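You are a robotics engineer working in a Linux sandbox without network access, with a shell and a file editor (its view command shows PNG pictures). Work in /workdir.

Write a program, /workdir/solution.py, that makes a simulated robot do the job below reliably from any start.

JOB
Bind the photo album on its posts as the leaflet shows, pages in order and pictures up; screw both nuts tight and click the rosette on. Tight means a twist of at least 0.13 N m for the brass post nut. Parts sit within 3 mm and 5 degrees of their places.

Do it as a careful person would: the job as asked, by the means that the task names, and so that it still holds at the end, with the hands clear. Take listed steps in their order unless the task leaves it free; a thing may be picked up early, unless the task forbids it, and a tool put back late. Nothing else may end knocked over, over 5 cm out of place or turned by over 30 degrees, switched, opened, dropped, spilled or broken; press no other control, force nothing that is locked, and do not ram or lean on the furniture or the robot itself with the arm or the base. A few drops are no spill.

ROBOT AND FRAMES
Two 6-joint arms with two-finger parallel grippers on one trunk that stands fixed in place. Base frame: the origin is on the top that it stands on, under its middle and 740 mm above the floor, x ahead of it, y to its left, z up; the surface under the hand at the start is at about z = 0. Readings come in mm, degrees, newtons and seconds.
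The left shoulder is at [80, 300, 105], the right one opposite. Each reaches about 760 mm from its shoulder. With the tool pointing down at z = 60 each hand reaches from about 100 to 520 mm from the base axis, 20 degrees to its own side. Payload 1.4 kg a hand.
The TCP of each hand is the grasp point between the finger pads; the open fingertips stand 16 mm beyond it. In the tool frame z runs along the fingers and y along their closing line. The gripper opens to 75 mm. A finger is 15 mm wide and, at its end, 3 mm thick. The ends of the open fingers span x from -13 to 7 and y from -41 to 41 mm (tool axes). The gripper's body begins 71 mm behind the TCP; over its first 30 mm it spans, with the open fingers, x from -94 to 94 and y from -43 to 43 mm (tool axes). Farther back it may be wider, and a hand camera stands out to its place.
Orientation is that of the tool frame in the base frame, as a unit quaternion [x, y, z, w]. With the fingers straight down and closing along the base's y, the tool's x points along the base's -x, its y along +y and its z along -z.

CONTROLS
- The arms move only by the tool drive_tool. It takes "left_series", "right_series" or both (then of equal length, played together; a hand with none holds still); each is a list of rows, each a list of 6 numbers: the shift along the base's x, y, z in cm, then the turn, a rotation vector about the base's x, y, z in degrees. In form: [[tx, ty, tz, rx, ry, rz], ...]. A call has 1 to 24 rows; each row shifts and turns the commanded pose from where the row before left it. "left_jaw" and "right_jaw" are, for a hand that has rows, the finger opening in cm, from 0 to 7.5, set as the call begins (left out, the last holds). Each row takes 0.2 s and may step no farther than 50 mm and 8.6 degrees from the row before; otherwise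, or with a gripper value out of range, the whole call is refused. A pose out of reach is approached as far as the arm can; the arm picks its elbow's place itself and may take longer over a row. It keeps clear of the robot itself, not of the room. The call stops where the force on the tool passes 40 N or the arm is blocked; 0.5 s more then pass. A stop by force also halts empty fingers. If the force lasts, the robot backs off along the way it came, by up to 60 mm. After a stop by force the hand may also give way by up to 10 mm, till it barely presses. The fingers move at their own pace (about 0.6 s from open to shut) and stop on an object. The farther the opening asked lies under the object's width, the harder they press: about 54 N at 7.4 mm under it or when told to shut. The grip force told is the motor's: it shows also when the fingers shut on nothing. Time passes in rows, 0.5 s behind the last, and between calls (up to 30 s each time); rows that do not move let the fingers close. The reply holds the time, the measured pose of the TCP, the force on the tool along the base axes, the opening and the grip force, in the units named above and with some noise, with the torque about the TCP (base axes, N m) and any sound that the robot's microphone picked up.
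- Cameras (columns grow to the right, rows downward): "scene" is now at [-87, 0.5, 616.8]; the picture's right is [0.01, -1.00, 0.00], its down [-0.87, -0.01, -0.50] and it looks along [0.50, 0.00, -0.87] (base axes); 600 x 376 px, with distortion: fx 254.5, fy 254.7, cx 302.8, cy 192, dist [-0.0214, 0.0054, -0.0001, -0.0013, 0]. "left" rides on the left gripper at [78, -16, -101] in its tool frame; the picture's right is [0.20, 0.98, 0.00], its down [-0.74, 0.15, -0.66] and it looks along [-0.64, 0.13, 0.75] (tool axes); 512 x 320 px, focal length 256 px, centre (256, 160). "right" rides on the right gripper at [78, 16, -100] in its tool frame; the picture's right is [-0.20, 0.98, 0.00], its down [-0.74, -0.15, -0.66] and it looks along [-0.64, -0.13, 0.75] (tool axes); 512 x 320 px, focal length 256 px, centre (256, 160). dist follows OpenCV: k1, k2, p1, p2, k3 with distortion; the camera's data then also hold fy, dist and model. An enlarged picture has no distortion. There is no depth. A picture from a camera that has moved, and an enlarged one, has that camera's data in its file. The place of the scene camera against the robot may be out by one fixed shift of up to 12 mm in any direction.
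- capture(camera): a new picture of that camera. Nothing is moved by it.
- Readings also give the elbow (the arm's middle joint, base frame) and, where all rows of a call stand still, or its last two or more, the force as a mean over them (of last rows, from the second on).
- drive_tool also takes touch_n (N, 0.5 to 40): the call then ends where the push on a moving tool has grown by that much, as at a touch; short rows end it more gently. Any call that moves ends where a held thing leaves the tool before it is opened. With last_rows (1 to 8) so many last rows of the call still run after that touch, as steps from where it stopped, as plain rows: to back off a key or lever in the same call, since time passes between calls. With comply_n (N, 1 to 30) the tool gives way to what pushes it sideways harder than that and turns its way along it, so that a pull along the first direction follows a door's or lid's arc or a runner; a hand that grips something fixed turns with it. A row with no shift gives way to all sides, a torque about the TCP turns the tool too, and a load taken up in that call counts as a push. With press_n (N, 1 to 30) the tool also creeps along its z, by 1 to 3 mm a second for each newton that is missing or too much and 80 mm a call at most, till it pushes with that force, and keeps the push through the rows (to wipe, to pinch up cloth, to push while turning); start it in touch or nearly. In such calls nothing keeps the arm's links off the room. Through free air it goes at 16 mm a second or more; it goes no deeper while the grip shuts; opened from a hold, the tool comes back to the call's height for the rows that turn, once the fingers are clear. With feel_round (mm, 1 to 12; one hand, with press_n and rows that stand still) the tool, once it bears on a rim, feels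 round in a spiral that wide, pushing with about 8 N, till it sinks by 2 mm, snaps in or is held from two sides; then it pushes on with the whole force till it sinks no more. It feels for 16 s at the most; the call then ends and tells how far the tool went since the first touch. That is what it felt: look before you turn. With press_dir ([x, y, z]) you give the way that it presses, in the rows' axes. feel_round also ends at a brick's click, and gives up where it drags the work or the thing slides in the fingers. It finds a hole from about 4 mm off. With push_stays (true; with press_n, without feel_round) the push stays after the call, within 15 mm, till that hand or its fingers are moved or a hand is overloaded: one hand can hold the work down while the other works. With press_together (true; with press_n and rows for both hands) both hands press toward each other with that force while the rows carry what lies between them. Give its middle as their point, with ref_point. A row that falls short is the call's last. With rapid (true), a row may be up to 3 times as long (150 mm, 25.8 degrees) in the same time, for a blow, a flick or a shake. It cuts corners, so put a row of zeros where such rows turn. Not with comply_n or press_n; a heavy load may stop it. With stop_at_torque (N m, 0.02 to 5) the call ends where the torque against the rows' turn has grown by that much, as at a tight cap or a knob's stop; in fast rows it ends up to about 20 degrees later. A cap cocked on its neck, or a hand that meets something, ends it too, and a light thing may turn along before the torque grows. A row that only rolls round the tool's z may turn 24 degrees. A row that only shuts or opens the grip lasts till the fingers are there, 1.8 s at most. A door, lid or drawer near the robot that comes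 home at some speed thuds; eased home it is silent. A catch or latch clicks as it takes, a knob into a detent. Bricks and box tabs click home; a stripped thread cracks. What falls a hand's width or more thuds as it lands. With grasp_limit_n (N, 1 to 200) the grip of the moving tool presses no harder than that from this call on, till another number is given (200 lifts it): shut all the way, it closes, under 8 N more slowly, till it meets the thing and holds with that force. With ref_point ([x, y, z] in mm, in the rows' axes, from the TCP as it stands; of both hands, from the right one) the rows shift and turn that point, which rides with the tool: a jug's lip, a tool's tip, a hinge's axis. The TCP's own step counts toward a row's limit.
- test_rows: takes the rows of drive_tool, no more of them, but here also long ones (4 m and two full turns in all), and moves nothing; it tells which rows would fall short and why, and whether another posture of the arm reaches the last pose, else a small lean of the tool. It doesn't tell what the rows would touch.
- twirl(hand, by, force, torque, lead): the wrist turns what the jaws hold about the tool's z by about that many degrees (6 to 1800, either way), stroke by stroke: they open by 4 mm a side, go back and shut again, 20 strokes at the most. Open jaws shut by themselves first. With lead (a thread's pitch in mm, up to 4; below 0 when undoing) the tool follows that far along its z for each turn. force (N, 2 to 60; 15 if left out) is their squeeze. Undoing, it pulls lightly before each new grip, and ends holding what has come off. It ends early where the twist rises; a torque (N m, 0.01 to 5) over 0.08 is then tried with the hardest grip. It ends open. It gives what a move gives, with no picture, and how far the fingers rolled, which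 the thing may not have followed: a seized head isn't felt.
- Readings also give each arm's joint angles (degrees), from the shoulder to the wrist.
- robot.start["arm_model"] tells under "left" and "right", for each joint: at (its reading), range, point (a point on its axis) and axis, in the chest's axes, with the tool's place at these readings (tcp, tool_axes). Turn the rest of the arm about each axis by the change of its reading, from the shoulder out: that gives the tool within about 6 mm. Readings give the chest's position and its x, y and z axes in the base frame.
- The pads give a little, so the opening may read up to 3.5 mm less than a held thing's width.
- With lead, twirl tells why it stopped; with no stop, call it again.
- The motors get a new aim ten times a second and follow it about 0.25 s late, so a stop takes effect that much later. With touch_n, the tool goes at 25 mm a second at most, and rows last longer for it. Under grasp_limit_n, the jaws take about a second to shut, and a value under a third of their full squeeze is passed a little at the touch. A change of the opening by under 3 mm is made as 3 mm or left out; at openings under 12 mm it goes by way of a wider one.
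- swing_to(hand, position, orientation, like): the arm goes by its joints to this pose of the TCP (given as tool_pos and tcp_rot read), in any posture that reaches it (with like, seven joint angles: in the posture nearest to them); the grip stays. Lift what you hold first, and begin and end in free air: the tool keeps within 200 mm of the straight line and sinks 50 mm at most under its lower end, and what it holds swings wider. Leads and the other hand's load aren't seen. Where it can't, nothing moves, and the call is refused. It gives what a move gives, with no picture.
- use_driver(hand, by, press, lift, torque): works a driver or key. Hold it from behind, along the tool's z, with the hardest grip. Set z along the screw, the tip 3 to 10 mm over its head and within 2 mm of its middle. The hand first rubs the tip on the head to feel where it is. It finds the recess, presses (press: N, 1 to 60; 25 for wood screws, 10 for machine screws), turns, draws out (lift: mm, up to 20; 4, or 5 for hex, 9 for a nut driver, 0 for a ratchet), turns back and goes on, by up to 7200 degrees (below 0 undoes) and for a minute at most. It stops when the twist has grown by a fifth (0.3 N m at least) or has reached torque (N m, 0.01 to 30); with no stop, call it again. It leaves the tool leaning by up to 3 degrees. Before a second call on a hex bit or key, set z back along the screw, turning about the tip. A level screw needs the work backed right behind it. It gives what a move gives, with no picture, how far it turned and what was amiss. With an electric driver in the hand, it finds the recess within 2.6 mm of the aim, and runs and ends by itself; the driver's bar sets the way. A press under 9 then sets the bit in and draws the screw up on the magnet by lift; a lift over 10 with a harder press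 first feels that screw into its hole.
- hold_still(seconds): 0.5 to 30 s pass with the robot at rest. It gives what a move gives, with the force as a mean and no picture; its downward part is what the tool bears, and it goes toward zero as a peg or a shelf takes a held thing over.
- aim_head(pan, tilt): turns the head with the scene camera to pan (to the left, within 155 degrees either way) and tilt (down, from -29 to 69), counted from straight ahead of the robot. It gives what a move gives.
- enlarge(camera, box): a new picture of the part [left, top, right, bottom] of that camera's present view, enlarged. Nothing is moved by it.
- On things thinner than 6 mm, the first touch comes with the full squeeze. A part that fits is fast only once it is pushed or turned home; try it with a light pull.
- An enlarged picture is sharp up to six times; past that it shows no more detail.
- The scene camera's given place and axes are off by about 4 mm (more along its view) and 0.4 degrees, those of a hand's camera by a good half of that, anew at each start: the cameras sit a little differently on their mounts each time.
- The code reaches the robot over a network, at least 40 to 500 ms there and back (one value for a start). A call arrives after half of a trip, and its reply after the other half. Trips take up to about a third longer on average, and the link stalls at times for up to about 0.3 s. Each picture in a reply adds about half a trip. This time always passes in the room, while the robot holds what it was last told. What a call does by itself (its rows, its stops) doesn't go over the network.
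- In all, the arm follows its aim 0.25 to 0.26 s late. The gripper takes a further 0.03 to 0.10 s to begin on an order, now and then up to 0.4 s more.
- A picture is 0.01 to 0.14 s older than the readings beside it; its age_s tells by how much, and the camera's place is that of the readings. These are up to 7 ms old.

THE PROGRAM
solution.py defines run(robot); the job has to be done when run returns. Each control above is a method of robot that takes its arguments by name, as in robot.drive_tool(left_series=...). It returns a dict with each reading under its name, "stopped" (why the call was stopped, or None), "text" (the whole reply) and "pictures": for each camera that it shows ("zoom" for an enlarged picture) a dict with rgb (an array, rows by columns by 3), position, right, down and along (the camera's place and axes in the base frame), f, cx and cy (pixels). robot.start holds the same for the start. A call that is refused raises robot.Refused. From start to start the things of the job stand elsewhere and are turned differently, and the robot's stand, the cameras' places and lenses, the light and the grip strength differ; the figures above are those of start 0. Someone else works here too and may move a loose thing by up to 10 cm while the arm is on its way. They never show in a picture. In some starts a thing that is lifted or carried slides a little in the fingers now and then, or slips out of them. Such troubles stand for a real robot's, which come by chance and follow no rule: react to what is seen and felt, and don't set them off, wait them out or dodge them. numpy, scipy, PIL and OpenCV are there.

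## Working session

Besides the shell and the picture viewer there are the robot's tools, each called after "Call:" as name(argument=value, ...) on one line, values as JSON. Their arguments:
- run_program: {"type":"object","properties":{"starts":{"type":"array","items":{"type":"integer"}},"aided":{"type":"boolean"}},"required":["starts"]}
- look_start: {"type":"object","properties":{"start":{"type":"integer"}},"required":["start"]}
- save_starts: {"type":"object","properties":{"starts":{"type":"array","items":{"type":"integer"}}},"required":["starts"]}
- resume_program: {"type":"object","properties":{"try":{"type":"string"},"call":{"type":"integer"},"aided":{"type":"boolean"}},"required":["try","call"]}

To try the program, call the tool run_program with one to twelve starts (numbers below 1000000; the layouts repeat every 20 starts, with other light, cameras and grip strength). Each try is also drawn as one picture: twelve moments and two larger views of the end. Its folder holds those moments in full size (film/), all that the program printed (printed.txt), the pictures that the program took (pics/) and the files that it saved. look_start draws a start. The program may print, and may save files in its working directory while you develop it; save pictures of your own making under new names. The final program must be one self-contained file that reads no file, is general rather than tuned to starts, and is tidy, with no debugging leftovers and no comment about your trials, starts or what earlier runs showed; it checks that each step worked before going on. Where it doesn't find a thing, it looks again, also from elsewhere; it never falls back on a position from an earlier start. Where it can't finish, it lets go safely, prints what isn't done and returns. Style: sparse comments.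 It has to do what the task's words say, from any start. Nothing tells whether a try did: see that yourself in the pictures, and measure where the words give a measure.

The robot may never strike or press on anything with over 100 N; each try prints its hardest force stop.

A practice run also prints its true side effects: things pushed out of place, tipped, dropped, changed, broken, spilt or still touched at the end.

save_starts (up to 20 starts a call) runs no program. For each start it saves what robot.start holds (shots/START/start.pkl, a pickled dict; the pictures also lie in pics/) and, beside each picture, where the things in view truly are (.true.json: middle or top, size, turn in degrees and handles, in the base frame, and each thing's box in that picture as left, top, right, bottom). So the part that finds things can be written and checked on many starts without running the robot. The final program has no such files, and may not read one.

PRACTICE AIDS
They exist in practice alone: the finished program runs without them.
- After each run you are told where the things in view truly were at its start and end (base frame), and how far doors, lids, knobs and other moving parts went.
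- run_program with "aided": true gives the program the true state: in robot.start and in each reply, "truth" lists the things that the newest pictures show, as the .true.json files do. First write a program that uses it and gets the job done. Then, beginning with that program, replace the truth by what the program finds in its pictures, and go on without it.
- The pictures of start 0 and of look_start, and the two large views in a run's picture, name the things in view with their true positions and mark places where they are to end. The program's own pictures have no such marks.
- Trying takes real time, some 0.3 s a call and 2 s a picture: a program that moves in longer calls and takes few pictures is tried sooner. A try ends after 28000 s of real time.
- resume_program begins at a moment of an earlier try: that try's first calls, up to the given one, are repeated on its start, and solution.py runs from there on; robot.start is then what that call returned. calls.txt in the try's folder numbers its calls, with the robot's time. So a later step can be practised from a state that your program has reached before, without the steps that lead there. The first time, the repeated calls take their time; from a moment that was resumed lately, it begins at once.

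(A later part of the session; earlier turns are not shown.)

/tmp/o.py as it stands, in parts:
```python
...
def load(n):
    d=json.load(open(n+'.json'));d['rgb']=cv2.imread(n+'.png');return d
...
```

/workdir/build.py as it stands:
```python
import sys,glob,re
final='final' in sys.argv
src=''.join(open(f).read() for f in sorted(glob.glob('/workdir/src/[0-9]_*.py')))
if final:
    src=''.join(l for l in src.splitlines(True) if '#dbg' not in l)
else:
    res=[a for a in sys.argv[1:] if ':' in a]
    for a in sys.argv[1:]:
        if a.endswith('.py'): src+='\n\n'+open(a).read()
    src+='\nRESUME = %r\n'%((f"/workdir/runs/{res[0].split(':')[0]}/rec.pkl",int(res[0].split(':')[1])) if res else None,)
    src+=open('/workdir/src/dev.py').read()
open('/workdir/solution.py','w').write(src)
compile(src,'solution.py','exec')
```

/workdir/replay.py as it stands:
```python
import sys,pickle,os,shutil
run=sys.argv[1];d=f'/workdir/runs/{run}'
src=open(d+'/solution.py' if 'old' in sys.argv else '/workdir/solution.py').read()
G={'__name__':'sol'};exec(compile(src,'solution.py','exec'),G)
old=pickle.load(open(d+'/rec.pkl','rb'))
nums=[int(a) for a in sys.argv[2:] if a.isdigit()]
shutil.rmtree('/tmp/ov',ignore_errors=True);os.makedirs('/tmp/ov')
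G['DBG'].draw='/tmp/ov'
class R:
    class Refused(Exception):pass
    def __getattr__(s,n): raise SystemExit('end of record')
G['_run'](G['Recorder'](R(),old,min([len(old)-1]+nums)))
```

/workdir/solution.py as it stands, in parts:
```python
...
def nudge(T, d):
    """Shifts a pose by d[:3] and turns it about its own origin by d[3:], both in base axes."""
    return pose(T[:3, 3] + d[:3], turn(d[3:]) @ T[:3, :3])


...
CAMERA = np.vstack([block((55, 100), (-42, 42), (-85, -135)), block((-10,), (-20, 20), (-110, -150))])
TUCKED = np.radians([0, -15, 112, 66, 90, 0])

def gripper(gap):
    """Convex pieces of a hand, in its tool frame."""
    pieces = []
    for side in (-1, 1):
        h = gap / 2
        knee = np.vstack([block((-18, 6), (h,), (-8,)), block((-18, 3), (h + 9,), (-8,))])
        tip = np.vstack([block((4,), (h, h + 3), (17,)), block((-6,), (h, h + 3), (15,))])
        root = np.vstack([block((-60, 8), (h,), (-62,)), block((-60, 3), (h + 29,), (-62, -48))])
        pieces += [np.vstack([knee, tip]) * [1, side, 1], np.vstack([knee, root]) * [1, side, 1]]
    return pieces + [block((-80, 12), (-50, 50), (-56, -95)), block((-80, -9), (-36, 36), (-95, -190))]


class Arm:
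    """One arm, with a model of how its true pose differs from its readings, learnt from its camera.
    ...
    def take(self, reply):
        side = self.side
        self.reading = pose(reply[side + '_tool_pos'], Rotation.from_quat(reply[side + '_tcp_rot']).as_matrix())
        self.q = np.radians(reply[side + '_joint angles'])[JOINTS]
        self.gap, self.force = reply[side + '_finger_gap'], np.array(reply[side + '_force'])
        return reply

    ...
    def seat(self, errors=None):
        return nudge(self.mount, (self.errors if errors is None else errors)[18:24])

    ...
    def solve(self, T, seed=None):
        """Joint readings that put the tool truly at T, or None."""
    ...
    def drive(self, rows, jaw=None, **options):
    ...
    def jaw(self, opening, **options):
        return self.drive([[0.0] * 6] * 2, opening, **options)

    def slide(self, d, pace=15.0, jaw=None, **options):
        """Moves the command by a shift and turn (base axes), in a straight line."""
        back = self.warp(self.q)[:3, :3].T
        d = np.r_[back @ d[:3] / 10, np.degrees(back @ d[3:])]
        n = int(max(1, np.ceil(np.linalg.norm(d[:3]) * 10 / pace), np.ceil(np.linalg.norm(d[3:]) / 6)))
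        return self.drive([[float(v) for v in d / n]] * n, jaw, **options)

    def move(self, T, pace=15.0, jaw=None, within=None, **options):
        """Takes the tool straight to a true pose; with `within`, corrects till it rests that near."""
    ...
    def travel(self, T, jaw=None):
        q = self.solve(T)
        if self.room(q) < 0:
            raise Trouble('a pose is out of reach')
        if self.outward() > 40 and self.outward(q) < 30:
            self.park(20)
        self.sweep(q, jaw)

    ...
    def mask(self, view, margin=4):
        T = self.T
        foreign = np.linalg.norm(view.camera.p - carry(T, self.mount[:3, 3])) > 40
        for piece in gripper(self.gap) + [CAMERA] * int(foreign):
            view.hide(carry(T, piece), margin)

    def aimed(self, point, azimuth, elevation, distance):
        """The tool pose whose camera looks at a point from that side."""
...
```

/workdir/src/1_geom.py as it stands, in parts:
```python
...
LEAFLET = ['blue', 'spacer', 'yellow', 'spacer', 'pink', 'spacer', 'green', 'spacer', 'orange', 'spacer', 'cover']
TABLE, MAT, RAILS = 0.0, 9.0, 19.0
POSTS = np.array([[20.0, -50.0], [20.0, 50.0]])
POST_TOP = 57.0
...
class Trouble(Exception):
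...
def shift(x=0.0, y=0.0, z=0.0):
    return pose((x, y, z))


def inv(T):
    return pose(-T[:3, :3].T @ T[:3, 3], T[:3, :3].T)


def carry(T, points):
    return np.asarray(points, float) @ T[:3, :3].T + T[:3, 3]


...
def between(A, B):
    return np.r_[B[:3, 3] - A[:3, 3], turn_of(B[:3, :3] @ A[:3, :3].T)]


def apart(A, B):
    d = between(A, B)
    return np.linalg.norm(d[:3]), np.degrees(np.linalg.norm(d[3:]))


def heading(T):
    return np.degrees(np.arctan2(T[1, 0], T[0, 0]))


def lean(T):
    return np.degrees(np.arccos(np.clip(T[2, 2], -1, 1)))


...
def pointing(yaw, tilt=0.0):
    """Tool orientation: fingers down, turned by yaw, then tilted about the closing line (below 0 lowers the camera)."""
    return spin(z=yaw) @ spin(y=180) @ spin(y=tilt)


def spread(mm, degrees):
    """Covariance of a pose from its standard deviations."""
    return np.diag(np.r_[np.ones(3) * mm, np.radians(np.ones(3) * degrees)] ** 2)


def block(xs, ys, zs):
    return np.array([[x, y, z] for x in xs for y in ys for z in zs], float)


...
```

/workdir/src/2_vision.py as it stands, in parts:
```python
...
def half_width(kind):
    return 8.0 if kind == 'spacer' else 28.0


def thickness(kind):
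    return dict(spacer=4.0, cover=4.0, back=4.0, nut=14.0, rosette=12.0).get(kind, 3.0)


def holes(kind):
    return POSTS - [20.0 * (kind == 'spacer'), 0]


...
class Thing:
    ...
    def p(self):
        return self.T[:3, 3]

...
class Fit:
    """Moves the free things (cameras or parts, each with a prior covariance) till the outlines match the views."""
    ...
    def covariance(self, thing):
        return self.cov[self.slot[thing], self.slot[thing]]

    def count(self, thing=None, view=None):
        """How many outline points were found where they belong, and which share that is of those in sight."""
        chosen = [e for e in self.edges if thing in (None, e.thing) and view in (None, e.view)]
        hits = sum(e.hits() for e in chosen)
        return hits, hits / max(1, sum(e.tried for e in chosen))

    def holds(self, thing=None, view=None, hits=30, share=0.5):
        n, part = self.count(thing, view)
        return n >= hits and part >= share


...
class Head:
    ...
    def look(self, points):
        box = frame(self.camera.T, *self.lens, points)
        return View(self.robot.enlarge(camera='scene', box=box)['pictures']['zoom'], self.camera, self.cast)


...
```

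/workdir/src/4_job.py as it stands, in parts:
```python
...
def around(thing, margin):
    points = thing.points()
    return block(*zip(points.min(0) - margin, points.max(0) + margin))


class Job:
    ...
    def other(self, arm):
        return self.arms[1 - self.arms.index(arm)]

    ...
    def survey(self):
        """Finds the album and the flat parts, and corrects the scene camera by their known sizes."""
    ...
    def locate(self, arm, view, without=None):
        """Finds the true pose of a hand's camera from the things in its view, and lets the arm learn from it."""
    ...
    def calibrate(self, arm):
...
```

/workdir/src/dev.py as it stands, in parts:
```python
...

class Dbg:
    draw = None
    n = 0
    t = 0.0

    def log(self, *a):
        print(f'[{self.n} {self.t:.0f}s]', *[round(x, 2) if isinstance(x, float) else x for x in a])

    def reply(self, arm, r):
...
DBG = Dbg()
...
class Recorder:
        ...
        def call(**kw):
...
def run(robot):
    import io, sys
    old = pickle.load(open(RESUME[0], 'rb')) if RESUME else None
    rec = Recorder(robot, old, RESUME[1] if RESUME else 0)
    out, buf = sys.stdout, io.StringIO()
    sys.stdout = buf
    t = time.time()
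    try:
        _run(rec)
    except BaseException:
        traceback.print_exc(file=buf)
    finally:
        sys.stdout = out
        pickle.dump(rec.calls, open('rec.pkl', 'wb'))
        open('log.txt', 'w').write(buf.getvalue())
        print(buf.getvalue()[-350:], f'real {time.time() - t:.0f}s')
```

View /tmp/m.png

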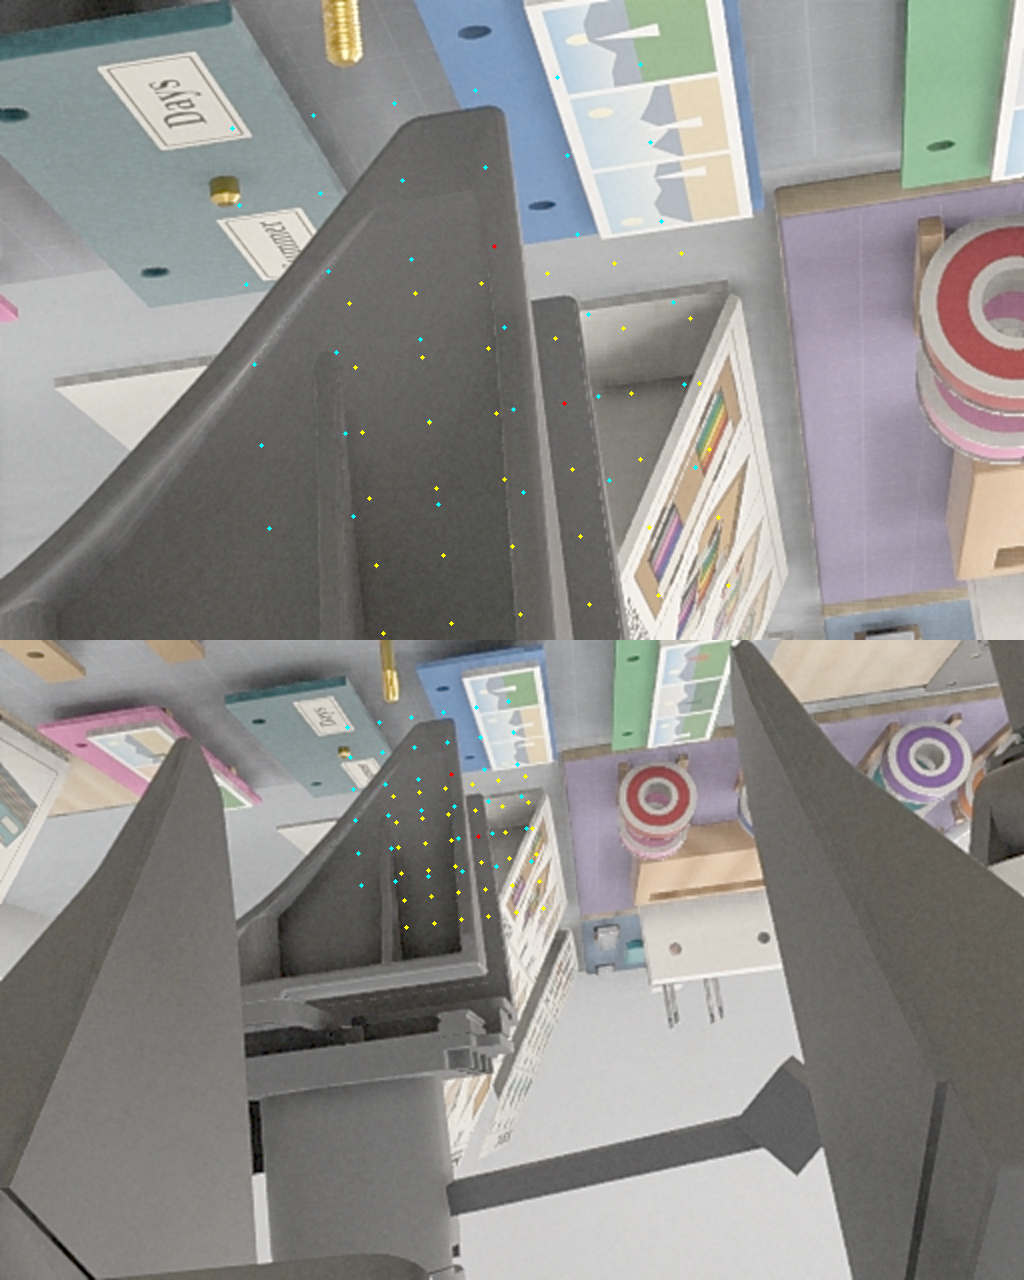

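```bash
cd /workdir
python3 - <<'E'
s=open('src/3_arm.py').read()
a=s.index("        knee = np");b=s.index("        pieces +=")
s=s[:a]+'''        knee = np.vstack([block((-30, 5), (h,), (-10,)), block((-28, 3), (h + 9,), (-10,))])
        tip = block((-7, 4), (h, h + 3), (17,))
        root = np.vstack([block((-60, 8), (h,), (-62,)), block((-60,), (h,), (-37,)), block((-60, 3), (h + 29,), (-62, -48))])
'''+s[b:]
s=s.replace("TUCKED =","TIP = block((-7, 3.5), (0,), (16.5,))\nTUCKED =")
open('src/3_arm.py','w').write(s)
E
cat > src/5_flat.py <<'E'


class Stacker(Job):
    """Threads the flat parts on the posts. The scene camera and the idle hand's camera guide each one in."""

    def seat_height(self):
        return thickness('back') + sum(thickness(t.kind) for t in self.stack)

    def place(self, kind, z):
        """The pose of a part with its holes on the posts, its underside z above that of the back cover."""
        return self.posts.T @ shift(20.0 * (kind == 'spacer'), 0, z)

    def grips(self, thing):
        """Ways to hold a flat part across its width, as (arm, tool pose in the part's frame), best first."""
        album = [self.place(thing.kind, z) for z in (POST_TOP + 16, self.seat_height() + 6)]
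        floor = MAT if thing.p[2] > MAT - 3 else TABLE
        depth = np.clip(thing.p[2] - floor - 1, -0.5, 4.0)
        choices = []
        for arm in self.arms:
            for yaw in (90, -90):
                for tilt in (0, -10, -20, -28, 10, 20):
                    for offset in (0, -12, 12, -22, 22):
                        tip = carry(pointing(yaw, tilt), TIP)
                        G = shift(0, offset - tip[:, 1].mean(), -depth - tip[:, 2].min()) @ pointing(yaw, tilt)
                        poses = [thing.T @ G, shift(z=album[0][2, 3] - thing.p[2]) @ thing.T @ G] + [T @ G for T in album]
                        room, q = 9.0, None
                        for T in poses:
                            q = arm.solve(T, q)
                            room = min(room, arm.room(q))
                            if room < 1:
                                break
                        if room >= 1 and self.clear_of_posts(poses[0]):
                            cost = abs(tilt) * (0.1 if tilt < 0 else 0.3) + abs(offset) * 0.2 + 2 * (yaw * arm.sign > 0)
                            choices.append((room - cost + 0.005 * arm.sign * thing.p[1], arm, G, (yaw, tilt, offset, room)))
                        if room >= 9:
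                            break
        choices.sort(key=lambda c: -c[0])
        DBG.log('grips', thing.kind, [(c[1].side, c[3]) for c in choices[:1]])  #dbg
        return [c[1:3] for c in choices]

    def clear_of_posts(self, T):
        for piece in gripper(75) + [CAMERA]:
            points = carry(inv(self.posts.T) @ T, piece)
            if points[:, 2].min() < POST_TOP + 4:
                hull = cv2.convexHull(points[:, :2].astype(np.float32))
                if max(cv2.pointPolygonTest(hull, tuple(at), True) for at in POSTS) > -6 and piece[:, 2].max() < -50:
                    return False
        return True

    def watch(self, arm):
        """Takes an arm to where its camera has the posts in sight from its own side."""
        middle = carry(self.posts.T, (20, 0, POST_TOP - 10))
        for azimuth, elevation, distance in ((110, 30, 340), (100, 30, 340), (120, 30, 360), (90, 30, 340), (80, 33, 320), (110, 30, 400)):
            T = arm.aimed(middle, arm.sign * azimuth, elevation, distance)
            if arm.room(arm.solve(T)) > 3:
                if apart(arm.T, T)[0] > 20:
                    arm.travel(T, 75)
                    self.robot.hold_still(seconds=0.5)
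                    self.locate(arm, arm.look())
                return
        raise Trouble(f'the {arm.side} hand cannot watch the posts')

    def stereo(self, holder, points):
        watcher = self.other(holder)
        views = [self.head.look(points), watcher.look(points, 6)]
        views[1].camera = self.eye
        for view in views:
            holder.mask(view)
        return views

    def sight_posts(self, holder):
        """Ties the watching camera to the scene camera by what both see of the album."""
        watcher = self.other(holder)
        self.eye = Thing('camera', watcher.T @ watcher.seat())
        top = self.stack[-1] if self.stack else self.back
        views = self.stereo(holder, carry(self.posts.T, block((-32, 32), (-80, 80), (top.p[2] - MAT, POST_TOP + 10))))
        Fit(views, [top, self.posts], {self.eye: spread(3, 0.3), top: spread((1, 1, 1), 0.3), self.posts: spread((1, 1, 0.3), (0.01, 0.01, 0.5))}, (4, 2))
        fit = Fit(views, [top, self.posts], {self.eye: spread(2, 0.1), top: spread(2, 1), self.posts: spread((1, 1, 0.1), (0.01, 0.01, 0.5))}, (1.5, 1, 1))
        DBG.log('posts', self.posts.p, heading(self.posts.T), [fit.count(self.posts, v) for v in views], 'top', between(self.place(top.kind, 0), top.T) * DEG, [fit.count(top, v) for v in views])  #dbg
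        return all(fit.holds(self.posts, view, 12, 0.5) for view in views)

    def refind(self, arm, thing):
        """Looks at a loose flat part with the hand's camera; false if it is no longer there."""
        view = arm.look()
        self.locate(arm, view, thing)
        was = thing.T
        fit = Fit([view], [thing], {thing: spread((3, 3, 1), (0.3, 0.3, 2))}, (6, 3, 1.5, 1))
        DBG.log('refind', thing.kind, between(was, thing.T) * DEG, fit.count())  #dbg
        return fit.holds(hits=60, share=0.5)

    def pick(self, thing, arm, G):
        width = 2 * half_width(thing.kind)
        opening = min(75, width + 24)
        high = self.posts.p[2] + POST_TOP + 16
        self.watch(self.other(arm))
        arm.travel(shift(z=high - thing.p[2]) @ thing.T @ G, opening)
        if not self.sight_posts(arm):
            raise Trouble('the posts are not in sight')
        if not self.refind(arm, thing):
            raise Trouble('the part has moved')
        arm.move(shift(z=18) @ thing.T @ G)
        if not self.refind(arm, thing):
            raise Trouble('the part has moved')
        arm.move(thing.T @ G, pace=8, within=1.2)
        DBG.log('at grip', between(thing.T @ G, arm.T) * DEG, arm.force)  #dbg
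        arm.jaw(0, grasp_limit_n=22)
        DBG.log('gripped', arm.gap, between(thing.T @ G, arm.T) * DEG, arm.force)  #dbg
        if not -5 < arm.gap - width < 2:
            raise Trouble('the grip missed')
        self.loose.remove(thing)
        self.hold = inv(arm.T) @ thing.T
        arm.slide(np.r_[0, 0, 20, 0, 0, 0], pace=10)
        arm.move(shift(z=high - thing.p[2]) @ thing.T @ G, pace=20)
        self.in_hand(arm, thing)

    def in_hand(self, arm, thing):
        view = arm.look()
        thing.T = arm.T @ self.hold
        fit = Fit([view], [thing], {thing: spread(3, 3)}, (6, 3, 1.5, 1))
        DBG.log('in hand', between(arm.T @ self.hold, thing.T) * DEG, fit.count(), arm.gap)  #dbg
        self.hold = inv(arm.T) @ thing.T
        return fit.holds(hits=50, share=0.5)

    def track(self, arm, thing, rough=False):
        """Measures the held part with both watching cameras."""
        thing.T = arm.T @ self.hold
        views = self.stereo(arm, around(thing, 8))
        fit = Fit(views, [thing], {thing: spread(3, 2)}, (5, 2.5, 1.2, 1) if rough else (2.5, 1.2, 1))
        DBG.log('   track', between(arm.T @ self.hold, thing.T) * DEG, [fit.count(thing, v) for v in views], 'sd', np.sqrt(np.diag(fit.covariance(thing))) * DEG)  #dbg
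        if not all(fit.holds(thing, view, 30, 0.4) for view in views):
            raise Trouble('the held part is not seen')
        self.hold = inv(arm.T) @ thing.T

    def misses(self, thing):
        """Each hole's place against its post's tip."""
        local = carry(inv(self.posts.T) @ thing.T, np.c_[holes(thing.kind), np.zeros(2)])
        return local - np.c_[POSTS, [POST_TOP] * 2]

    def step(self, arm, thing, goal):
        return between(arm.T, goal @ inv(thing.T) @ arm.T)

    def thread(self, thing, arm):
        arm.move(self.place(thing.kind, POST_TOP + 16) @ inv(self.hold), pace=25)
        self.track(arm, thing, True)
        for i in range(8):
            DBG.log('miss', self.misses(thing).ravel(), lean(thing.T))  #dbg
            miss = self.misses(thing)
            if np.linalg.norm(miss[:, :2], axis=1).max() < 0.6 and 0.5 < miss[:, 2].min() and miss[:, 2].max() < 4.5:
                break
            d = self.step(arm, thing, self.place(thing.kind, POST_TOP + 2.5))
            arm.slide(d, pace=6)
            self.track(arm, thing)
        arm.slide(np.r_[0, 0, -7 - miss[:, 2].mean(), 0, 0, 0], pace=2.5)
        self.track(arm, thing, True)
        DBG.log('down', self.misses(thing).ravel(), lean(thing.T), arm.force)  #dbg
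        miss = self.misses(thing)
        if miss[:, 2].max() > -2.5:
            raise Trouble('not threaded')
        tips = carry(inv(self.posts.T) @ arm.T, TIP)[:, 2].min() - carry(inv(self.posts.T), thing.p)[2]
        z = self.seat_height() + 4 * (thing.kind == 'spacer') + 2 - tips
        arm.slide(self.step(arm, thing, self.place(thing.kind, z)), pace=6)
        self.track(arm, thing, True)
        DBG.log('low', z - POST_TOP, self.misses(thing).ravel(), lean(thing.T), arm.force)  #dbg
        arm.jaw(min(75, 2 * half_width(thing.kind) + 16))
        arm.move(shift(z=POST_TOP + 18 - z) @ arm.T)
        thing.T = self.place(thing.kind, self.seat_height())
        self.stack.append(thing)

    def add(self, kind):
        best = None
        for thing in sorted((t for t in self.loose if t.kind == kind), key=lambda t: t.p[0]):
            ways = self.grips(thing)
            if ways:
                arm, G = ways[0]
                self.pick(thing, arm, G)
                self.thread(thing, arm)
                return
        raise Trouble('no way to grip')
E
cat > src/9_run.py <<'E'


def run(robot):
    job = Stacker(robot)
    job.survey()
    for arm in job.arms:
        job.calibrate(arm)
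    for kind in LEAFLET[:2]:
        job.add(kind)
E
sed -i 's/^class Dbg:/DEG = np.array([1, 1, 1, 57.3, 57.3, 57.3])\n\n\nclass Dbg:/' src/dev.py
sed -i 's/print(buf.getvalue()\[-350:\]/print(buf.getvalue()[-150:]/' src/dev.py
python3 - <<'E'
s=open('/workdir/src/dev.py').read()
s=s.replace("""        print(f'[{self.n} {self.t:.0f}s]', *[round(x, 2) if isinstance(x, float) else x for x in a])""","""        def r(x):
            if isinstance(x, (list, tuple)): return type(x)(r(y) for y in x)
            return round(float(x), 2) if isinstance(x, (float, np.floating)) else x
        print(f'[{self.n} {self.t:.0f}s]', *[r(x) for x in a])""")
open('/workdir/src/dev.py','w').write(s)
E
python3 build.py 008_start0:44 && time python3 replay.py 008_start0 | tail -3
```

```text
[44 71s] fingers right [-1.19  1.09 -3.95  1.31]
[44 71s] errors right [ 0.26  0.2  -0.26 -0.66  1.05  1.96] [1.59 3.11 0.02] [ 1.15  2.24 -1.65] [ 3.47 -0.46 -0.39] cast [-0.01  0.01]
[44 71s] grips blue [('left', (-90, 0, 0, 9.0))]end of record

real	0m6.780s
user	0m7.311s
sys	0m0.172s
```

Call:
resume_program(try="008_start0", call=44)

```text
start 0: the program ran to its end; ended at 159 s after 89 calls; force stops 0; side effects: album strip0 is still touched; picture: runs/010_start0/film.png
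truly, at the start (base frame, mm): blue album page middle [341.0, 282.0, 23.0], turned -90.0 degrees; brown spacer strip middle [255.0, -108.0, 21.0], turned -90.0 degrees; yellow album page middle [515.0, -108.0, 23.0], turned -90.0 degrees; brown spacer strip middle [305.0, -108.0, 21.0], turned -90.0 degrees; pink album page middle [515.0, 282.0, 23.0], turned -90.0 degrees; brown spacer strip middle [355.0, -108.0, 21.0], turned -90.0 degrees; green album page middle [254.0, 282.0, 23.0], turned -90.0 degrees; brown spacer strip middle [455.0, 87.0, 21.0], turned -90.0 degrees; orange album page middle [428.0, -108.0, 23.0], turned -90.0 degrees; brown spacer strip middle [505.0, 87.0, 21.0], turned -90.0 degrees; teal front cover middle [428.0, 282.0, 24.0], turned -90.0 degrees; brass post nut middle [187.0, 244.0, 10.0], turned -90.0 degrees; brass post nut middle [143.0, 143.0, 7.0], turned 139.0 degrees; red rosette stud middle [239.0, 66.0, 15.0], turned -153.0 degrees; letter e block middle [418.0, -282.0, 21.0], turned -93.0 degrees; heart block middle [344.0, -282.0, 21.0], turned -89.0 degrees
truly, at the end (base frame, mm): blue album page middle [349.0, 88.0, 18.0], turned -90.0 degrees; brown spacer strip middle [369.0, 87.0, 61.0], turned -91.0 degrees; yellow album page middle [515.0, -108.0, 23.0], turned -90.0 degrees; brown spacer strip middle [305.0, -108.0, 21.0], turned -90.0 degrees; pink album page middle [515.0, 282.0, 23.0], turned -90.0 degrees; brown spacer strip middle [355.0, -108.0, 21.0], turned -90.0 degrees; green album page middle [254.0, 282.0, 23.0], turned -90.0 degrees; brown spacer strip middle [455.0, 87.0, 21.0], turned -90.0 degrees; orange album page middle [428.0, -108.0, 23.0], turned -90.0 degrees; brown spacer strip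 middle [505.0, 87.0, 21.0], turned -90.0 degrees; teal front cover middle [428.0, 282.0, 24.0], turned -90.0 degrees; brass post nut middle [187.0, 244.0, 10.0], turned -90.0 degrees; brass post nut middle [143.0, 143.0, 7.0], turned 139.0 degrees; red rosette stud middle [239.0, 66.0, 15.0], turned -153.0 degrees; teal back cover middle [349.0, 87.0, 37.0], turned -90.0 degrees; grey project board middle [380.0, 87.0, 10.0], turned -90.0 degrees
(thing, arm)
    ~~~~~~~~~~~^^^^^^^^^^^^
  File "solution.py", line 966, in thread
    raise Trouble('not threaded')
<run_path>.Trouble: not threaded
 real 93s
```

```bash
cd /workdir && sed -n '/^\[44.*grips/,$p' runs/010_start0/log.txt | head -70 | cut -c1-220
```

```text
[44 71s] grips blue [('left', (-90, 0, 0, 9.0))]
[47 79s] locate right 0 (548, 0.68)
[47 79s] cam right miss [ 0.8  -0.49 -0.76 -0.02  0.06 -0.01] sd [0.44 0.47 0.44]
[50 84s] posts [354.18  90.69   8.81] 0.33 [(29, 1.0), (30, 0.97)] top [ 0.62  0.57  0.81  0.11  0.81 -0.13] [(155, 0.81), (80, 0.53)]
[51 84s] locate left 0 (356, 0.62)
[51 84s] cam left miss [-0.15  1.19  0.41 -0.27  0.06 -0.09] sd [0.49 0.7  0.37]
[51 84s] refind blue [ 0.15  0.68  0.38  0.07 -0.16 -0.11] (176, 0.79)
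[53 87s] locate left 0 (301, 0.6)
[53 87s] cam left miss [-0.12  1.12  0.86 -0.48  0.25 -0.7 ] sd [0.52 0.58 0.27]
[53 87s] refind blue [ 0.17  1.07  0.9   0.11 -0.25 -0.55] (201, 0.75)
[56 91s] at grip [-0.08  0.88 -0.17 -0.05 -0.27  0.15] [-0.6  0.2 -1.1]
[57 93s] gripped 55.3 [ 1.2   1.27  0.88  0.03 -0.35  0.16] [ 1.5 -1.2  0.2]
[60 96s] in hand [ 0.8   0.47 -0.56  0.19 -2.73  0.1 ] (186, 0.72) 55.3
[63 98s]    track [ 1.59 -1.99 -1.15 -0.08  2.37  0.71] [(163, 0.68), (212, 0.73)] sd [0.1  0.1  0.12 0.07 0.22 0.09]
[63 98s] miss [ 2.87 -4.86 14.57  2.3  -4.86 13.98] 1.69
[66 100s]    track [-0.98  0.89 -0.09 -0.09 -0.14  0.14] [(163, 0.69), (213, 0.77)] sd [0.09 0.1  0.13 0.08 0.22 0.08]
[66 100s] miss [-2.48  1.73  1.84 -3.32  1.72  1.9 ] 1.02
[69 102s]    track [ 0.28  0.09  0.14  0.01 -0.03  0.19] [(158, 0.68), (232, 0.81)] sd [0.09 0.1  0.13 0.08 0.22 0.08]
[69 102s] miss [ 0.18  1.35  3.78 -0.31  1.34  3.41] 0.3
[72 104s]    track [ 0.19 -0.45  0.53 -0.08 -0.41 -0.14] [(158, 0.68), (234, 0.81)] sd [0.09 0.1  0.13 0.08 0.23 0.08]
[72 104s] miss [ 0.86 -0.41  4.34  0.88 -0.41  4.24] 0.69
[75 106s]    track [-0.23 -0.2  -0.22  0.    0.22 -0.19] [(157, 0.67), (221, 0.81)] sd [0.09 0.1  0.13 0.08 0.23 0.08]
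[75 106s] miss [ 1.21 -0.74  2.06  1.28 -0.74  2.53] 0.42
[78 108s]    track [-0.06 -0.37 -0.49  0.13 -0.07 -0.03] [(161, 0.69), (211, 0.77)] sd [0.09 0.1  0.13 0.08 0.23 0.08]
[78 108s] miss [ 0.02 -0.4   1.26  0.16 -0.41  1.82] 0.32
[81 110s]    track [-0.81 -0.32  0.31  0.29  0.15  0.01] [(150, 0.64), (156, 0.6)] sd [0.22 0.13 0.32 0.2  0.26 0.17]
[81 110s] down [-1.59  0.85 -8.68 -1.02  0.84 -7.6 ] 0.78 [ 2.6 -3.3  0.7]
[84 114s]    track [ 0.93  2.01 -0.36  0.09  0.05 -0.  ] [(142, 0.66), (125, 0.61)] sd [0.25 0.15 0.38 0.23 0.35 0.19]
[84 114s] low -49.37 [ -1.47   1.16 -47.69  -0.91   1.16 -47.45] 0.14 [ 0.9 -0.7  0.9]
[86 118s] grips spacer [('right', (90, -20, 0, 9.0))]
[89 122s] locate left 0 (481, 0.65)
[89 122s] cam left miss [ 0.12  0.47 -0.65  0.11  0.03 -0.11] sd [0.56 0.52 0.51]
[92 124s] posts [353.98  91.26   8.51] -0.05 [(28, 0.97), (31, 1.0)] top [-1.24  0.41  6.51  0.02 -0.86  0.1 ] [(328, 0.83), (257, 0.81)]
[93 124s] locate right 0 (474, 0.75)
[93 124s] cam right miss [ 0.56 -1.48  0.18 -0.18 -0.02 -0.08] sd [0.31 0.39 0.58]
[93 124s] refind spacer [-0.09  0.58 -0.11 -0.01 -0.    0.13] (80, 0.91)
[95 127s] locate right 0 (399, 0.78)
[95 127s] cam right miss [ 0.6  -1.48  1.12 -0.17  0.06 -0.13] sd [0.3  0.39 0.52]
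[95 127s] refind spacer [-0.41 -0.46  0.52  0.15 -0.01  0.04] (111, 0.85)
[99 132s] at grip [ 0.4   0.85  0.85 -0.03  0.16  0.  ] [-2.  -0.4 -0.5]
[100 134s] gripped 15.0 [-0.6   0.68  0.86 -0.04  0.14  0.08] [ 0.1 -0.3 -0.2]
[103 137s] in hand [-0.25  0.23 -0.18 -0.33 -0.23 -0.01] (89, 0.89) 15.0
[106 140s]    track [-0.7  -0.3   1.72  0.41  0.7   0.07] [(157, 0.96), (110, 0.85)] sd [0.21 0.11 0.26 0.26 0.75 0.21]
[106 140s] miss [-0.05 -0.79 20.27 -0.56 -0.8  21.37] 0.83
[109 142s]    track [-0.09 -0.52 -1.3   0.02  0.65  0.03] [(160, 0.99), (119, 0.97)] sd [0.23 0.11 0.29 0.3  0.8  0.24]
[109 142s] miss [-0.98  0.13 -1.15 -0.92  0.13 -0.86] 1.09
[112 144s]    track [-0.    0.44  0.03  0.32 -0.21  0.02] [(158, 0.98), (120, 0.97)] sd [0.31 0.12 0.39 0.4  0.83 0.32]
[112 144s] miss [0.29 1.04 2.98 0.38 1.04 3.19] 0.23
[115 146s]    track [-0.29 -0.33 -0.03 -0.11  0.46  0.1 ] [(159, 0.99), (119, 0.95)] sd [0.25 0.13 0.31 0.32 0.83 0.25]
[115 146s] miss [-0.83 -0.04  1.98 -0.64 -0.04  1.7 ] 0.33
[118 148s]    track [ 0.23  1.65  1.57  0.24 -0.38 -0.01] [(154, 0.98), (120, 0.96)] sd [0.21 0.12 0.26 0.27 0.84 0.21]
[118 148s] miss [0.31 1.45 4.11 0.56 1.45 4.54] 0.35
[121 150s]    track [-0.85 -0.64 -2.22  0.11 -0.02  0.33] [(158, 0.97), (123, 0.94)] sd [0.3  0.12 0.38 0.39 0.85 0.31]
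[121 150s] miss [-0.89 -0.65 -0.19 -1.15 -0.65 -0.02] 0.1
[124 152s]    track [-0.47  0.49  0.91 -0.01  0.01  0.12] [(161, 0.99), (122, 0.96)] sd [0.31 0.11 0.38 0.4  0.82 0.32]
[124 152s] miss [0.48 0.86 3.95 0.25 0.85 4.7 ] 0.52
[127 154s]    track [-0.03  0.08  0.22  0.08 -0.18  0.03] [(160, 0.98), (124, 0.95)] sd [0.32 0.13 0.4  0.41 0.84 0.33]
[127 154s] miss [0.71 1.08 3.89 0.49 1.08 4.34] 0.35
[130 155s]    track [ 0.38 -0.47  0.39 -0.35 -0.07 -0.35] [(159, 0.98), (122, 0.95)] sd [0.22 0.13 0.28 0.28 0.85 0.22]
[133 158s]    track [-0.01  0.32  0.12 -4.59 -0.17  0.05] [(151, 0.95), (100, 0.85)] sd [0.37 0.14 0.48 0.49 0.91 0.41]
[133 158s] down [  0.06  -0.28  -2.34   0.32  -0.7  -11.47] 5.24 [3.4 3.5 5.1]
Traceback (most recent call last):
  File "solution.py", line 1091, in run
    _run(rec)
    ~~~~^^^^^
  File "solution.py", line 995, in run
    job.add(kind)
    ~~~~~~~^^^^^^
  File "solution.py", line 984, in add
    self.thread(thing, arm)
```

```bash
cd /workdir && cat > /tmp/an.py <<'E'
import pickle,numpy as np,sys
G={'__name__':'s'};exec(open('/workdir/solution.py').read(),G)
globals().update({k:G[k] for k in 'Arm nudge between pose inv'.split()})
rec=pickle.load(open(f'/workdir/runs/{sys.argv[1]}/rec.pkl','rb'))
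class R: start=rec[0]
arms={s:Arm(R,s) for s in('left','right')}
lo,hi=int(sys.argv[2]),int(sys.argv[3])
cmd={s:a.reading.copy() for s,a in arms.items()}
np.set_printoptions(precision=2,suppress=True,linewidth=200,formatter={'float':lambda v:f'{v:5.2f}'})
for n,(name,kw,r) in enumerate(rec[1:],1):
    if name!='drive_tool' or 'refused' in r: continue
    for s,a in arms.items():
        rows=kw.get(s+'_series')
        q0,T0=a.q.copy(),a.reading.copy()
        a.take(r)
        if rows:
            rows=np.array(rows)
            c0=cmd[s]
            for row in rows: cmd[s]=nudge(cmd[s],np.r_[row[:3]*10,np.radians(row[3:])])
            if lo<=n<=hi:
                qa,qb=a.solve(c0,q0),a.solve(cmd[s],a.q)
                print(n,s[0],len(rows),'cmd',rows.sum(0)[:3]*10,'got',between(T0,a.reading)[:3],'dq',np.degrees(qb-qa),'got',np.degrees(a.q-q0),'off',np.degrees(qb-a.q))
E
python3 /tmp/an.py 010_start0 52 133; python3 - <<'E'
import pickle
rec=pickle.load(open('/workdir/runs/010_start0/rec.pkl','rb'))
print(rec[113][2]['text'])
E
```

```text
52 l 4 cmd [ 0.79  0.79 -45.47] got [-0.80  0.70 -44.20] dq [ 0.13  2.50  7.89 -10.18  0.50 -0.53] got [ 0.10  1.90  8.20 -10.10  0.40 -0.40] off [-0.19  0.38  0.03 -0.43  0.31 -0.41]
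54 l 3 cmd [ 1.82  0.80 -18.95] got [ 2.90  0.70 -19.40] dq [ 0.07  1.60  2.78 -4.65  0.53  0.05] got [ 0.20  2.10  2.40 -4.40  0.70 -0.10] off [-0.31 -0.11  0.41 -0.68  0.14 -0.27]
55 l 1 cmd [-2.41  0.68  0.52] got [-3.10  0.30 -1.30] dq [-0.17 -0.76  0.71 -0.22 -0.21  0.16] got [ 0.00 -0.70  1.00 -0.50  0.00  0.10] off [-0.48 -0.17  0.13 -0.40 -0.07 -0.20]
56 l 1 cmd [ 0.69  0.38  1.82] got [ 0.60  1.20  1.60] dq [-0.26 -0.09 -0.39  0.38 -0.25  0.07] got [-0.40 -0.30 -0.10  0.00 -0.20  0.00] off [-0.34  0.04 -0.17 -0.02 -0.12 -0.13]
57 l 2 cmd [ 0.00  0.00  0.00] got [ 1.30  0.40  1.00] dq [ 0.00  0.00 -0.00  0.00 -0.00  0.00] got [ 0.00  0.00 -0.20  0.00  0.10 -0.10] off [-0.33  0.04  0.03 -0.02 -0.22 -0.03]
58 l 2 cmd [ 1.08 -0.05 19.97] got [ 0.80  0.40 18.10] dq [-0.03 -1.29 -3.32  4.61  0.00 -0.03] got [-0.10 -1.10 -3.10  4.40  0.00 -0.10] off [-0.27 -0.15 -0.19  0.19 -0.22  0.04]
59 l 3 cmd [-1.60 -2.06 42.66] got [-1.20 -1.10 44.40] dq [ 0.46 -2.08 -7.58  9.94 -0.02  0.31] got [ 0.20 -2.10 -7.90 10.40 -0.10  0.00] off [-0.00 -0.14  0.13 -0.27 -0.13  0.35]
61 l 8 cmd [15.16 -192.64  1.36] got [15.20 -194.60  1.30] dq [27.53 25.01 -33.23 10.13 -1.85 28.39] got [27.80 24.60 -32.70  9.30 -1.80 28.50] off [-0.28  0.27 -0.40  0.56 -0.18  0.24]
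64 l 3 cmd [-3.64  5.13 -12.08] got [-4.80  5.60 -12.70] dq [ 0.36 -2.49  6.49 -5.02  1.33  0.07] got [ 0.10 -1.90  5.70 -3.90  0.70  0.10] off [-0.02 -0.31  0.39 -0.56  0.44  0.21]
67 l 1 cmd [ 2.69 -1.51  0.11] got [ 2.30 -0.30  0.90] dq [ 0.23 -0.14  0.13 -0.78  0.64 -0.25] got [ 0.10 -0.50  0.50 -0.90  0.60 -0.20] off [ 0.11  0.05  0.02 -0.44  0.49  0.16]
70 l 1 cmd [ 0.12 -1.27 -1.04] got [ 0.80 -1.20  0.00] dq [ 0.16  0.49 -0.45  0.25  0.01 -0.13] got [ 0.30  0.30 -0.40  0.00  0.40  0.00] off [-0.04  0.24 -0.03 -0.19  0.09  0.03]
73 l 1 cmd [-0.77  0.41 -1.49] got [ 0.60 -0.20 -1.50] dq [-0.15  0.38 -0.20  0.37 -0.41 -0.15] got [-0.10  0.60 -0.60  0.40 -0.10  0.00] off [-0.09  0.02  0.38 -0.22 -0.22 -0.11]
76 l 1 cmd [-1.16  0.77  0.37] got [-1.00  0.70 -0.10] dq [-0.15 -0.27  0.28  0.05 -0.40 -0.12] got [-0.10  0.00  0.20  0.10 -0.20  0.00] off [-0.14 -0.25  0.46 -0.26 -0.42 -0.23]
79 l 4 cmd [-0.38  0.21 -8.53] got [-0.60  1.70 -9.80] dq [ 0.01  0.08  1.83 -1.90 -0.00  0.01] got [-0.20 -0.10  2.30 -2.10 -0.20 -0.40] off [ 0.07 -0.07 -0.02 -0.07 -0.22  0.18]
82 l 7 cmd [-0.67  0.25 -41.46] got [-1.00 -1.20 -39.40] dq [-0.06  0.87  8.11 -9.75 -0.16  0.27] got [ 0.20  0.80  7.70 -9.30 -0.10  0.10] off [-0.18  0.00  0.39 -0.51 -0.28  0.35]
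85 l 2 cmd [ 0.00  0.00  0.00] got [ 0.40  0.50 -1.10] dq [ 0.00  0.00  0.00 -0.00  0.00  0.00] got [-0.10  0.00  0.20 -0.40 -0.10  0.10] off [-0.08  0.00  0.20 -0.12 -0.18  0.25]
86 l 5 cmd [ 0.16 -0.57 67.27] got [-1.50 -0.30 65.60] dq [ 0.05 -1.99 -12.45 14.44 -0.00  0.05] got [ 0.10 -2.40 -11.40 13.80  0.00  0.10] off [-0.13  0.41 -0.86  0.53 -0.18  0.20]
87 l 6 cmd [-45.85 167.72 58.80] got [-44.00 165.90 61.90] dq [-34.99 -31.98 24.00  2.90 -18.55 -23.22] got [-34.60 -31.40 22.50  3.70 -18.30 -22.40] off [-0.52 -0.16  0.64 -0.28 -0.43 -0.62]
90 r 4 cmd [-51.09 -29.15 -59.49] got [-49.90 -31.10 -58.60] dq [ 1.80 -11.99 25.65 -12.00 -1.96 -9.09] got [ 1.50 -11.90 25.20 -11.60 -1.50 -8.60] off [ 0.31 -0.01  0.45 -0.54 -0.28 -0.42]
94 r 4 cmd [-1.59  3.98 -45.89] got [-1.20  4.80 -45.60] dq [ 0.57  2.23  8.69 -11.28 -0.52 -0.40] got [ 0.70  2.20  8.70 -11.30 -0.60 -0.80] off [ 0.17  0.02  0.45 -0.52 -0.20 -0.02]
96 r 3 cmd [-0.98 -0.61 -18.76] got [-0.20  0.30 -18.30] dq [-0.07  1.25  3.37 -4.70 -0.12  0.34] got [ 0.00  1.30  3.10 -4.50 -0.10  0.10] off [ 0.11 -0.03  0.71 -0.72 -0.22  0.22]
97 r 1 cmd [-1.70 -1.55 -0.47] got [-2.60 -1.70 -1.70] dq [-0.12 -0.36  0.46 -0.03 -0.13  0.27] got [ 0.00 -0.50  1.00 -0.50 -0.10  0.40] off [-0.01  0.11  0.18 -0.24 -0.25  0.10]
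98 r 1 cmd [ 0.90  0.15  1.23] got [ 0.70 -0.60 -0.20] dq [-0.13  0.15 -0.46  0.43 -0.06 -0.08] got [-0.30  0.00  0.00 -0.10 -0.10 -0.10] off [ 0.16  0.27 -0.28  0.29 -0.20  0.11]
99 r 1 cmd [ 0.20  0.75  1.43] got [ 0.60  1.60  2.30] dq [ 0.09  0.10 -0.46  0.47 -0.02 -0.11] got [ 0.20  0.30 -0.90  0.80  0.00  0.10] off [ 0.05  0.07  0.16 -0.05 -0.23 -0.10]
100 r 2 cmd [ 0.00  0.00  0.00] got [-1.00 -0.20  0.00] dq [ 0.00 -0.00  0.00 -0.00  0.00  0.00] got [ 0.10 -0.10  0.10  0.00  0.10  0.00] off [-0.05  0.17  0.06 -0.05 -0.33 -0.10]
101 r 2 cmd [ 0.20 -0.19 20.00] got [-0.40  0.10 18.50] dq [-0.06 -1.56 -3.34  4.91 -0.01 -0.06] got [ 0.10 -1.50 -3.00  4.60  0.00  0.00] off [-0.21  0.11 -0.28  0.27 -0.34 -0.16]
102 r 3 cmd [ 0.95 -1.13 43.01] got [ 0.40 -0.40 41.00] dq [-0.28 -2.15 -8.02 10.09  0.03 -0.13] got [-0.10 -2.00 -7.70  9.70 -0.10 -0.10] off [-0.39 -0.05 -0.60  0.65 -0.21 -0.19]
104 r 10 cmd [116.29 194.49  5.37] got [115.90 193.40  8.80] dq [ 8.46 54.45 -76.13 19.41  2.04  8.82] got [ 8.10 53.50 -75.20 19.30  1.80  8.30] off [-0.03  0.91 -1.53  0.76  0.03  0.33]
107 r 4 cmd [-0.03  1.08 -18.24] got [-0.50  1.70 -20.50] dq [ 0.38 -1.21  6.38 -5.16  0.97  0.45] got [ 0.40 -1.00  6.40 -5.40  0.60  0.70] off [-0.05  0.69 -1.55  1.00  0.40  0.08]
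110 r 1 cmd [ 0.74 -0.09  3.52] got [ 1.10  0.50  4.00] dq [ 0.25 -0.62  0.33 -0.30  0.93 -0.03] got [ 0.40 -0.10 -0.70  0.30  1.30  0.20] off [-0.20  0.18 -0.52  0.39  0.03 -0.15]
113 r 1 cmd [-0.25 -1.02 -0.57] got [-0.80 -0.70 -1.20] dq [-0.08 -0.01  0.11  0.14 -0.10 -0.11] got [ 0.00 -0.10  0.40 -0.10 -0.10  0.00] off [-0.28  0.27 -0.81  0.64  0.03 -0.27]
116 r 1 cmd [ 0.68  0.02  0.64] got [ 0.90 -0.20  0.90] dq [-0.02 -0.28  0.39 -0.38  0.07 -0.16] got [-0.10  0.00 -0.20  0.10  0.00  0.00] off [-0.21 -0.01 -0.22  0.15  0.10 -0.42]
119 r 1 cmd [-0.34 -1.40 -1.80] got [-0.60 -1.40 -2.20] dq [-0.09  0.00  0.36  0.03 -0.09 -0.22] got [-0.10 -0.30  1.00 -0.40  0.00 -0.10] off [-0.20  0.29 -0.86  0.58  0.01 -0.55]
122 r 1 cmd [ 1.01  0.69  2.61] got [ 1.80  0.90  3.50] dq [-0.02  0.77 -1.99  1.28  0.08  0.11] got [-0.10  0.20 -1.00  0.30  0.00  0.00] off [-0.11  0.86 -1.85  1.56  0.09 -0.43]
125 r 1 cmd [-0.30 -0.76 -1.78] got [ 0.30  0.20 -0.40] dq [-0.01  0.46 -0.47  0.52  0.09  0.10] got [ 0.00  0.70 -1.20  0.90  0.00  0.00] off [-0.12  0.62 -1.12  1.18  0.18 -0.33]
128 r 1 cmd [-0.54 -1.03 -1.59] got [-1.20 -1.10 -1.70] dq [-0.03  0.02  0.29  0.02  0.02  0.09] got [ 0.10  0.30 -0.30  0.60  0.20  0.10] off [-0.25  0.34 -0.53  0.60 -0.00 -0.34]
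131 r 5 cmd [-0.11  0.08 -11.11] got [ 0.50 -0.10 -9.80] dq [ 0.02 -0.66  3.73 -3.08  0.00  0.02] got [ 0.00 -0.60  3.30 -2.80  0.00 -0.10] off [-0.23  0.28 -0.10  0.33  0.00 -0.22]
time_s: 146.1
left_tool_pos: [304.7, 260.7, 157.7]
left_tcp_rot: [0.617, 0.769, -0.126, 0.107]
left_force: [2.0, -0.1, 0.5]
left_torque: [0.01, 0.04, 0.01]
left_finger_gap: 75.0
left_grip_force: 0.2
left_joint angles: [5.7, -4.1, 0.0, 100.0, 81.6, 71.1, -71.3]
left_elbow: [60.9, 300.0, 368.0]
right_tool_pos: [370.3, 85.3, 82.3]
right_tcp_rot: [0.707, -0.685, -0.122, -0.124]
right_force: [4.1, 4.1, 1.7]
right_torque: [-0.02, 0.04, 0.03]
right_finger_gap: 15.0
right_grip_force: 20.7
right_joint angles: [50.1, 47.0, 0.0, 47.6, 69.8, 77.1, -40.0]
right_elbow: [196.9, -137.0, 284.9]
right joints allow a turn about the tool's z of: [160.0, -70.0]
chest position: [-0.0, -0.0, 105.1]
chest axes: [[1.0, 0.0, 0.0], [0.0, 1.0, 0.0], [0.0, 0.0, 1.0]]
head pan, tilt: [11.9, 55.0]
```

```bash
cd /workdir
cp /tmp/an.py an.py
cat > /tmp/e2.py <<'E'
_thread = Stacker.thread
def thread(self, thing, arm):
    if thing.kind != 'spacer':
        return _thread(self, thing, arm)
    arm.move(self.place(thing.kind, POST_TOP + 16) @ inv(self.hold), pace=25)
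    self.track(arm, thing, True)
    T0 = arm.reading
    def show(tag, see=False):
        m = ''
        if see:
            self.track(arm, thing); m = self.misses(thing).mean(0)
        DBG.log('X', tag, between(T0, arm.reading) * DEG, np.degrees(arm.q), m)
    Z = [0.] * 6
    for i in range(4):
        arm.drive([Z] * 2); show('zero')
    for i in range(3):
        arm.take(self.robot.hold_still(seconds=1.0)); show('hold')
    for i in range(5):
        arm.drive([[0, 0, 1., 0, 0, 0], Z] + [[0, 0, -.25, 0, 0, 0]] * 4); show('updown slow', True)
    for i in range(5):
        arm.drive([[0, 0, 1., 0, 0, 0], Z] + [[0, 0, -1., 0, 0, 0]]); show('updown fast')
    for i in range(5):
        arm.drive([[-.6, .6, .8, 0, 0, 0], Z] + [[.15, -.15, -.2, 0, 0, 0]] * 4); show('diag', True)
    for i in range(5):
        amp = [6, -5, 4, -3, 2.2, -1.5, 1, -.5, 0]
        arm.drive([list(np.array([-.06, .06, .08, 0, 0, 0]) * d) for d in np.diff([0] + amp)]); show('dither')
    for i in range(10):
        arm.drive([[0, .03, 0, 0, 0, 0]]); show('creep y')
    for i in range(10):
        arm.drive([[0, 0, -.05, 0, 0, 0]]); show('creep z')
    raise Trouble('end')
Stacker.thread = thread
E
python3 build.py 010_start0:106 /tmp/e2.py
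```

```text
(no output)
```

Call:
resume_program(try="010_start0", call=106)

```text
start 0: the program ran to its end; ended at 229 s after 67 calls; force stops 0; side effects: album strip0 is still touched; picture: runs/011_start0/film.png
truly, at the start (base frame, mm): blue album page middle [341.0, 282.0, 23.0], turned -90.0 degrees; brown spacer strip middle [255.0, -108.0, 21.0], turned -90.0 degrees; yellow album page middle [515.0, -108.0, 23.0], turned -90.0 degrees; brown spacer strip middle [305.0, -108.0, 21.0], turned -90.0 degrees; pink album page middle [515.0, 282.0, 23.0], turned -90.0 degrees; brown spacer strip middle [355.0, -108.0, 21.0], turned -90.0 degrees; green album page middle [254.0, 282.0, 23.0], turned -90.0 degrees; brown spacer strip middle [455.0, 87.0, 21.0], turned -90.0 degrees; orange album page middle [428.0, -108.0, 23.0], turned -90.0 degrees; brown spacer strip middle [505.0, 87.0, 21.0], turned -90.0 degrees; teal front cover middle [428.0, 282.0, 24.0], turned -90.0 degrees; brass post nut middle [187.0, 244.0, 10.0], turned -90.0 degrees; brass post nut middle [143.0, 143.0, 7.0], turned 139.0 degrees; red rosette stud middle [239.0, 66.0, 15.0], turned -153.0 degrees; letter e block middle [418.0, -282.0, 21.0], turned -93.0 degrees; heart block middle [344.0, -282.0, 21.0], turned -89.0 degrees
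truly, at the end (base frame, mm): blue album page middle [349.0, 88.0, 18.0], turned -90.0 degrees; brown spacer strip middle [369.0, 90.0, 82.0], turned -90.0 degrees; yellow album page middle [515.0, -108.0, 23.0], turned -90.0 degrees; brown spacer strip middle [305.0, -108.0, 21.0], turned -90.0 degrees; pink album page middle [515.0, 282.0, 23.0], turned -90.0 degrees; brown spacer strip middle [355.0, -108.0, 21.0], turned -90.0 degrees; green album page middle [254.0, 282.0, 23.0], turned -90.0 degrees; brown spacer strip middle [455.0, 87.0, 21.0], turned -90.0 degrees; orange album page middle [428.0, -108.0, 23.0], turned -90.0 degrees; brown spacer strip middle [505.0, 87.0, 21.0], turned -90.0 degrees; teal front cover middle [428.0, 282.0, 24.0], turned -90.0 degrees; brass post nut middle [187.0, 244.0, 10.0], turned -90.0 degrees; brass post nut middle [143.0, 143.0, 7.0], turned 139.0 degrees; red rosette stud middle [239.0, 66.0, 15.0], turned -153.0 degrees; teal back cover middle [349.0, 87.0, 37.0], turned -90.0 degrees; grey project board middle [380.0, 87.0, 10.0], turned -90.0 degrees
d
    self.thread(thing, arm)
    ~~~~~~~~~~~^^^^^^^^^^^^
  File "solution.py", line 1028, in thread
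    raise Trouble('end')
<run_path>.Trouble: end
 real 110s
```

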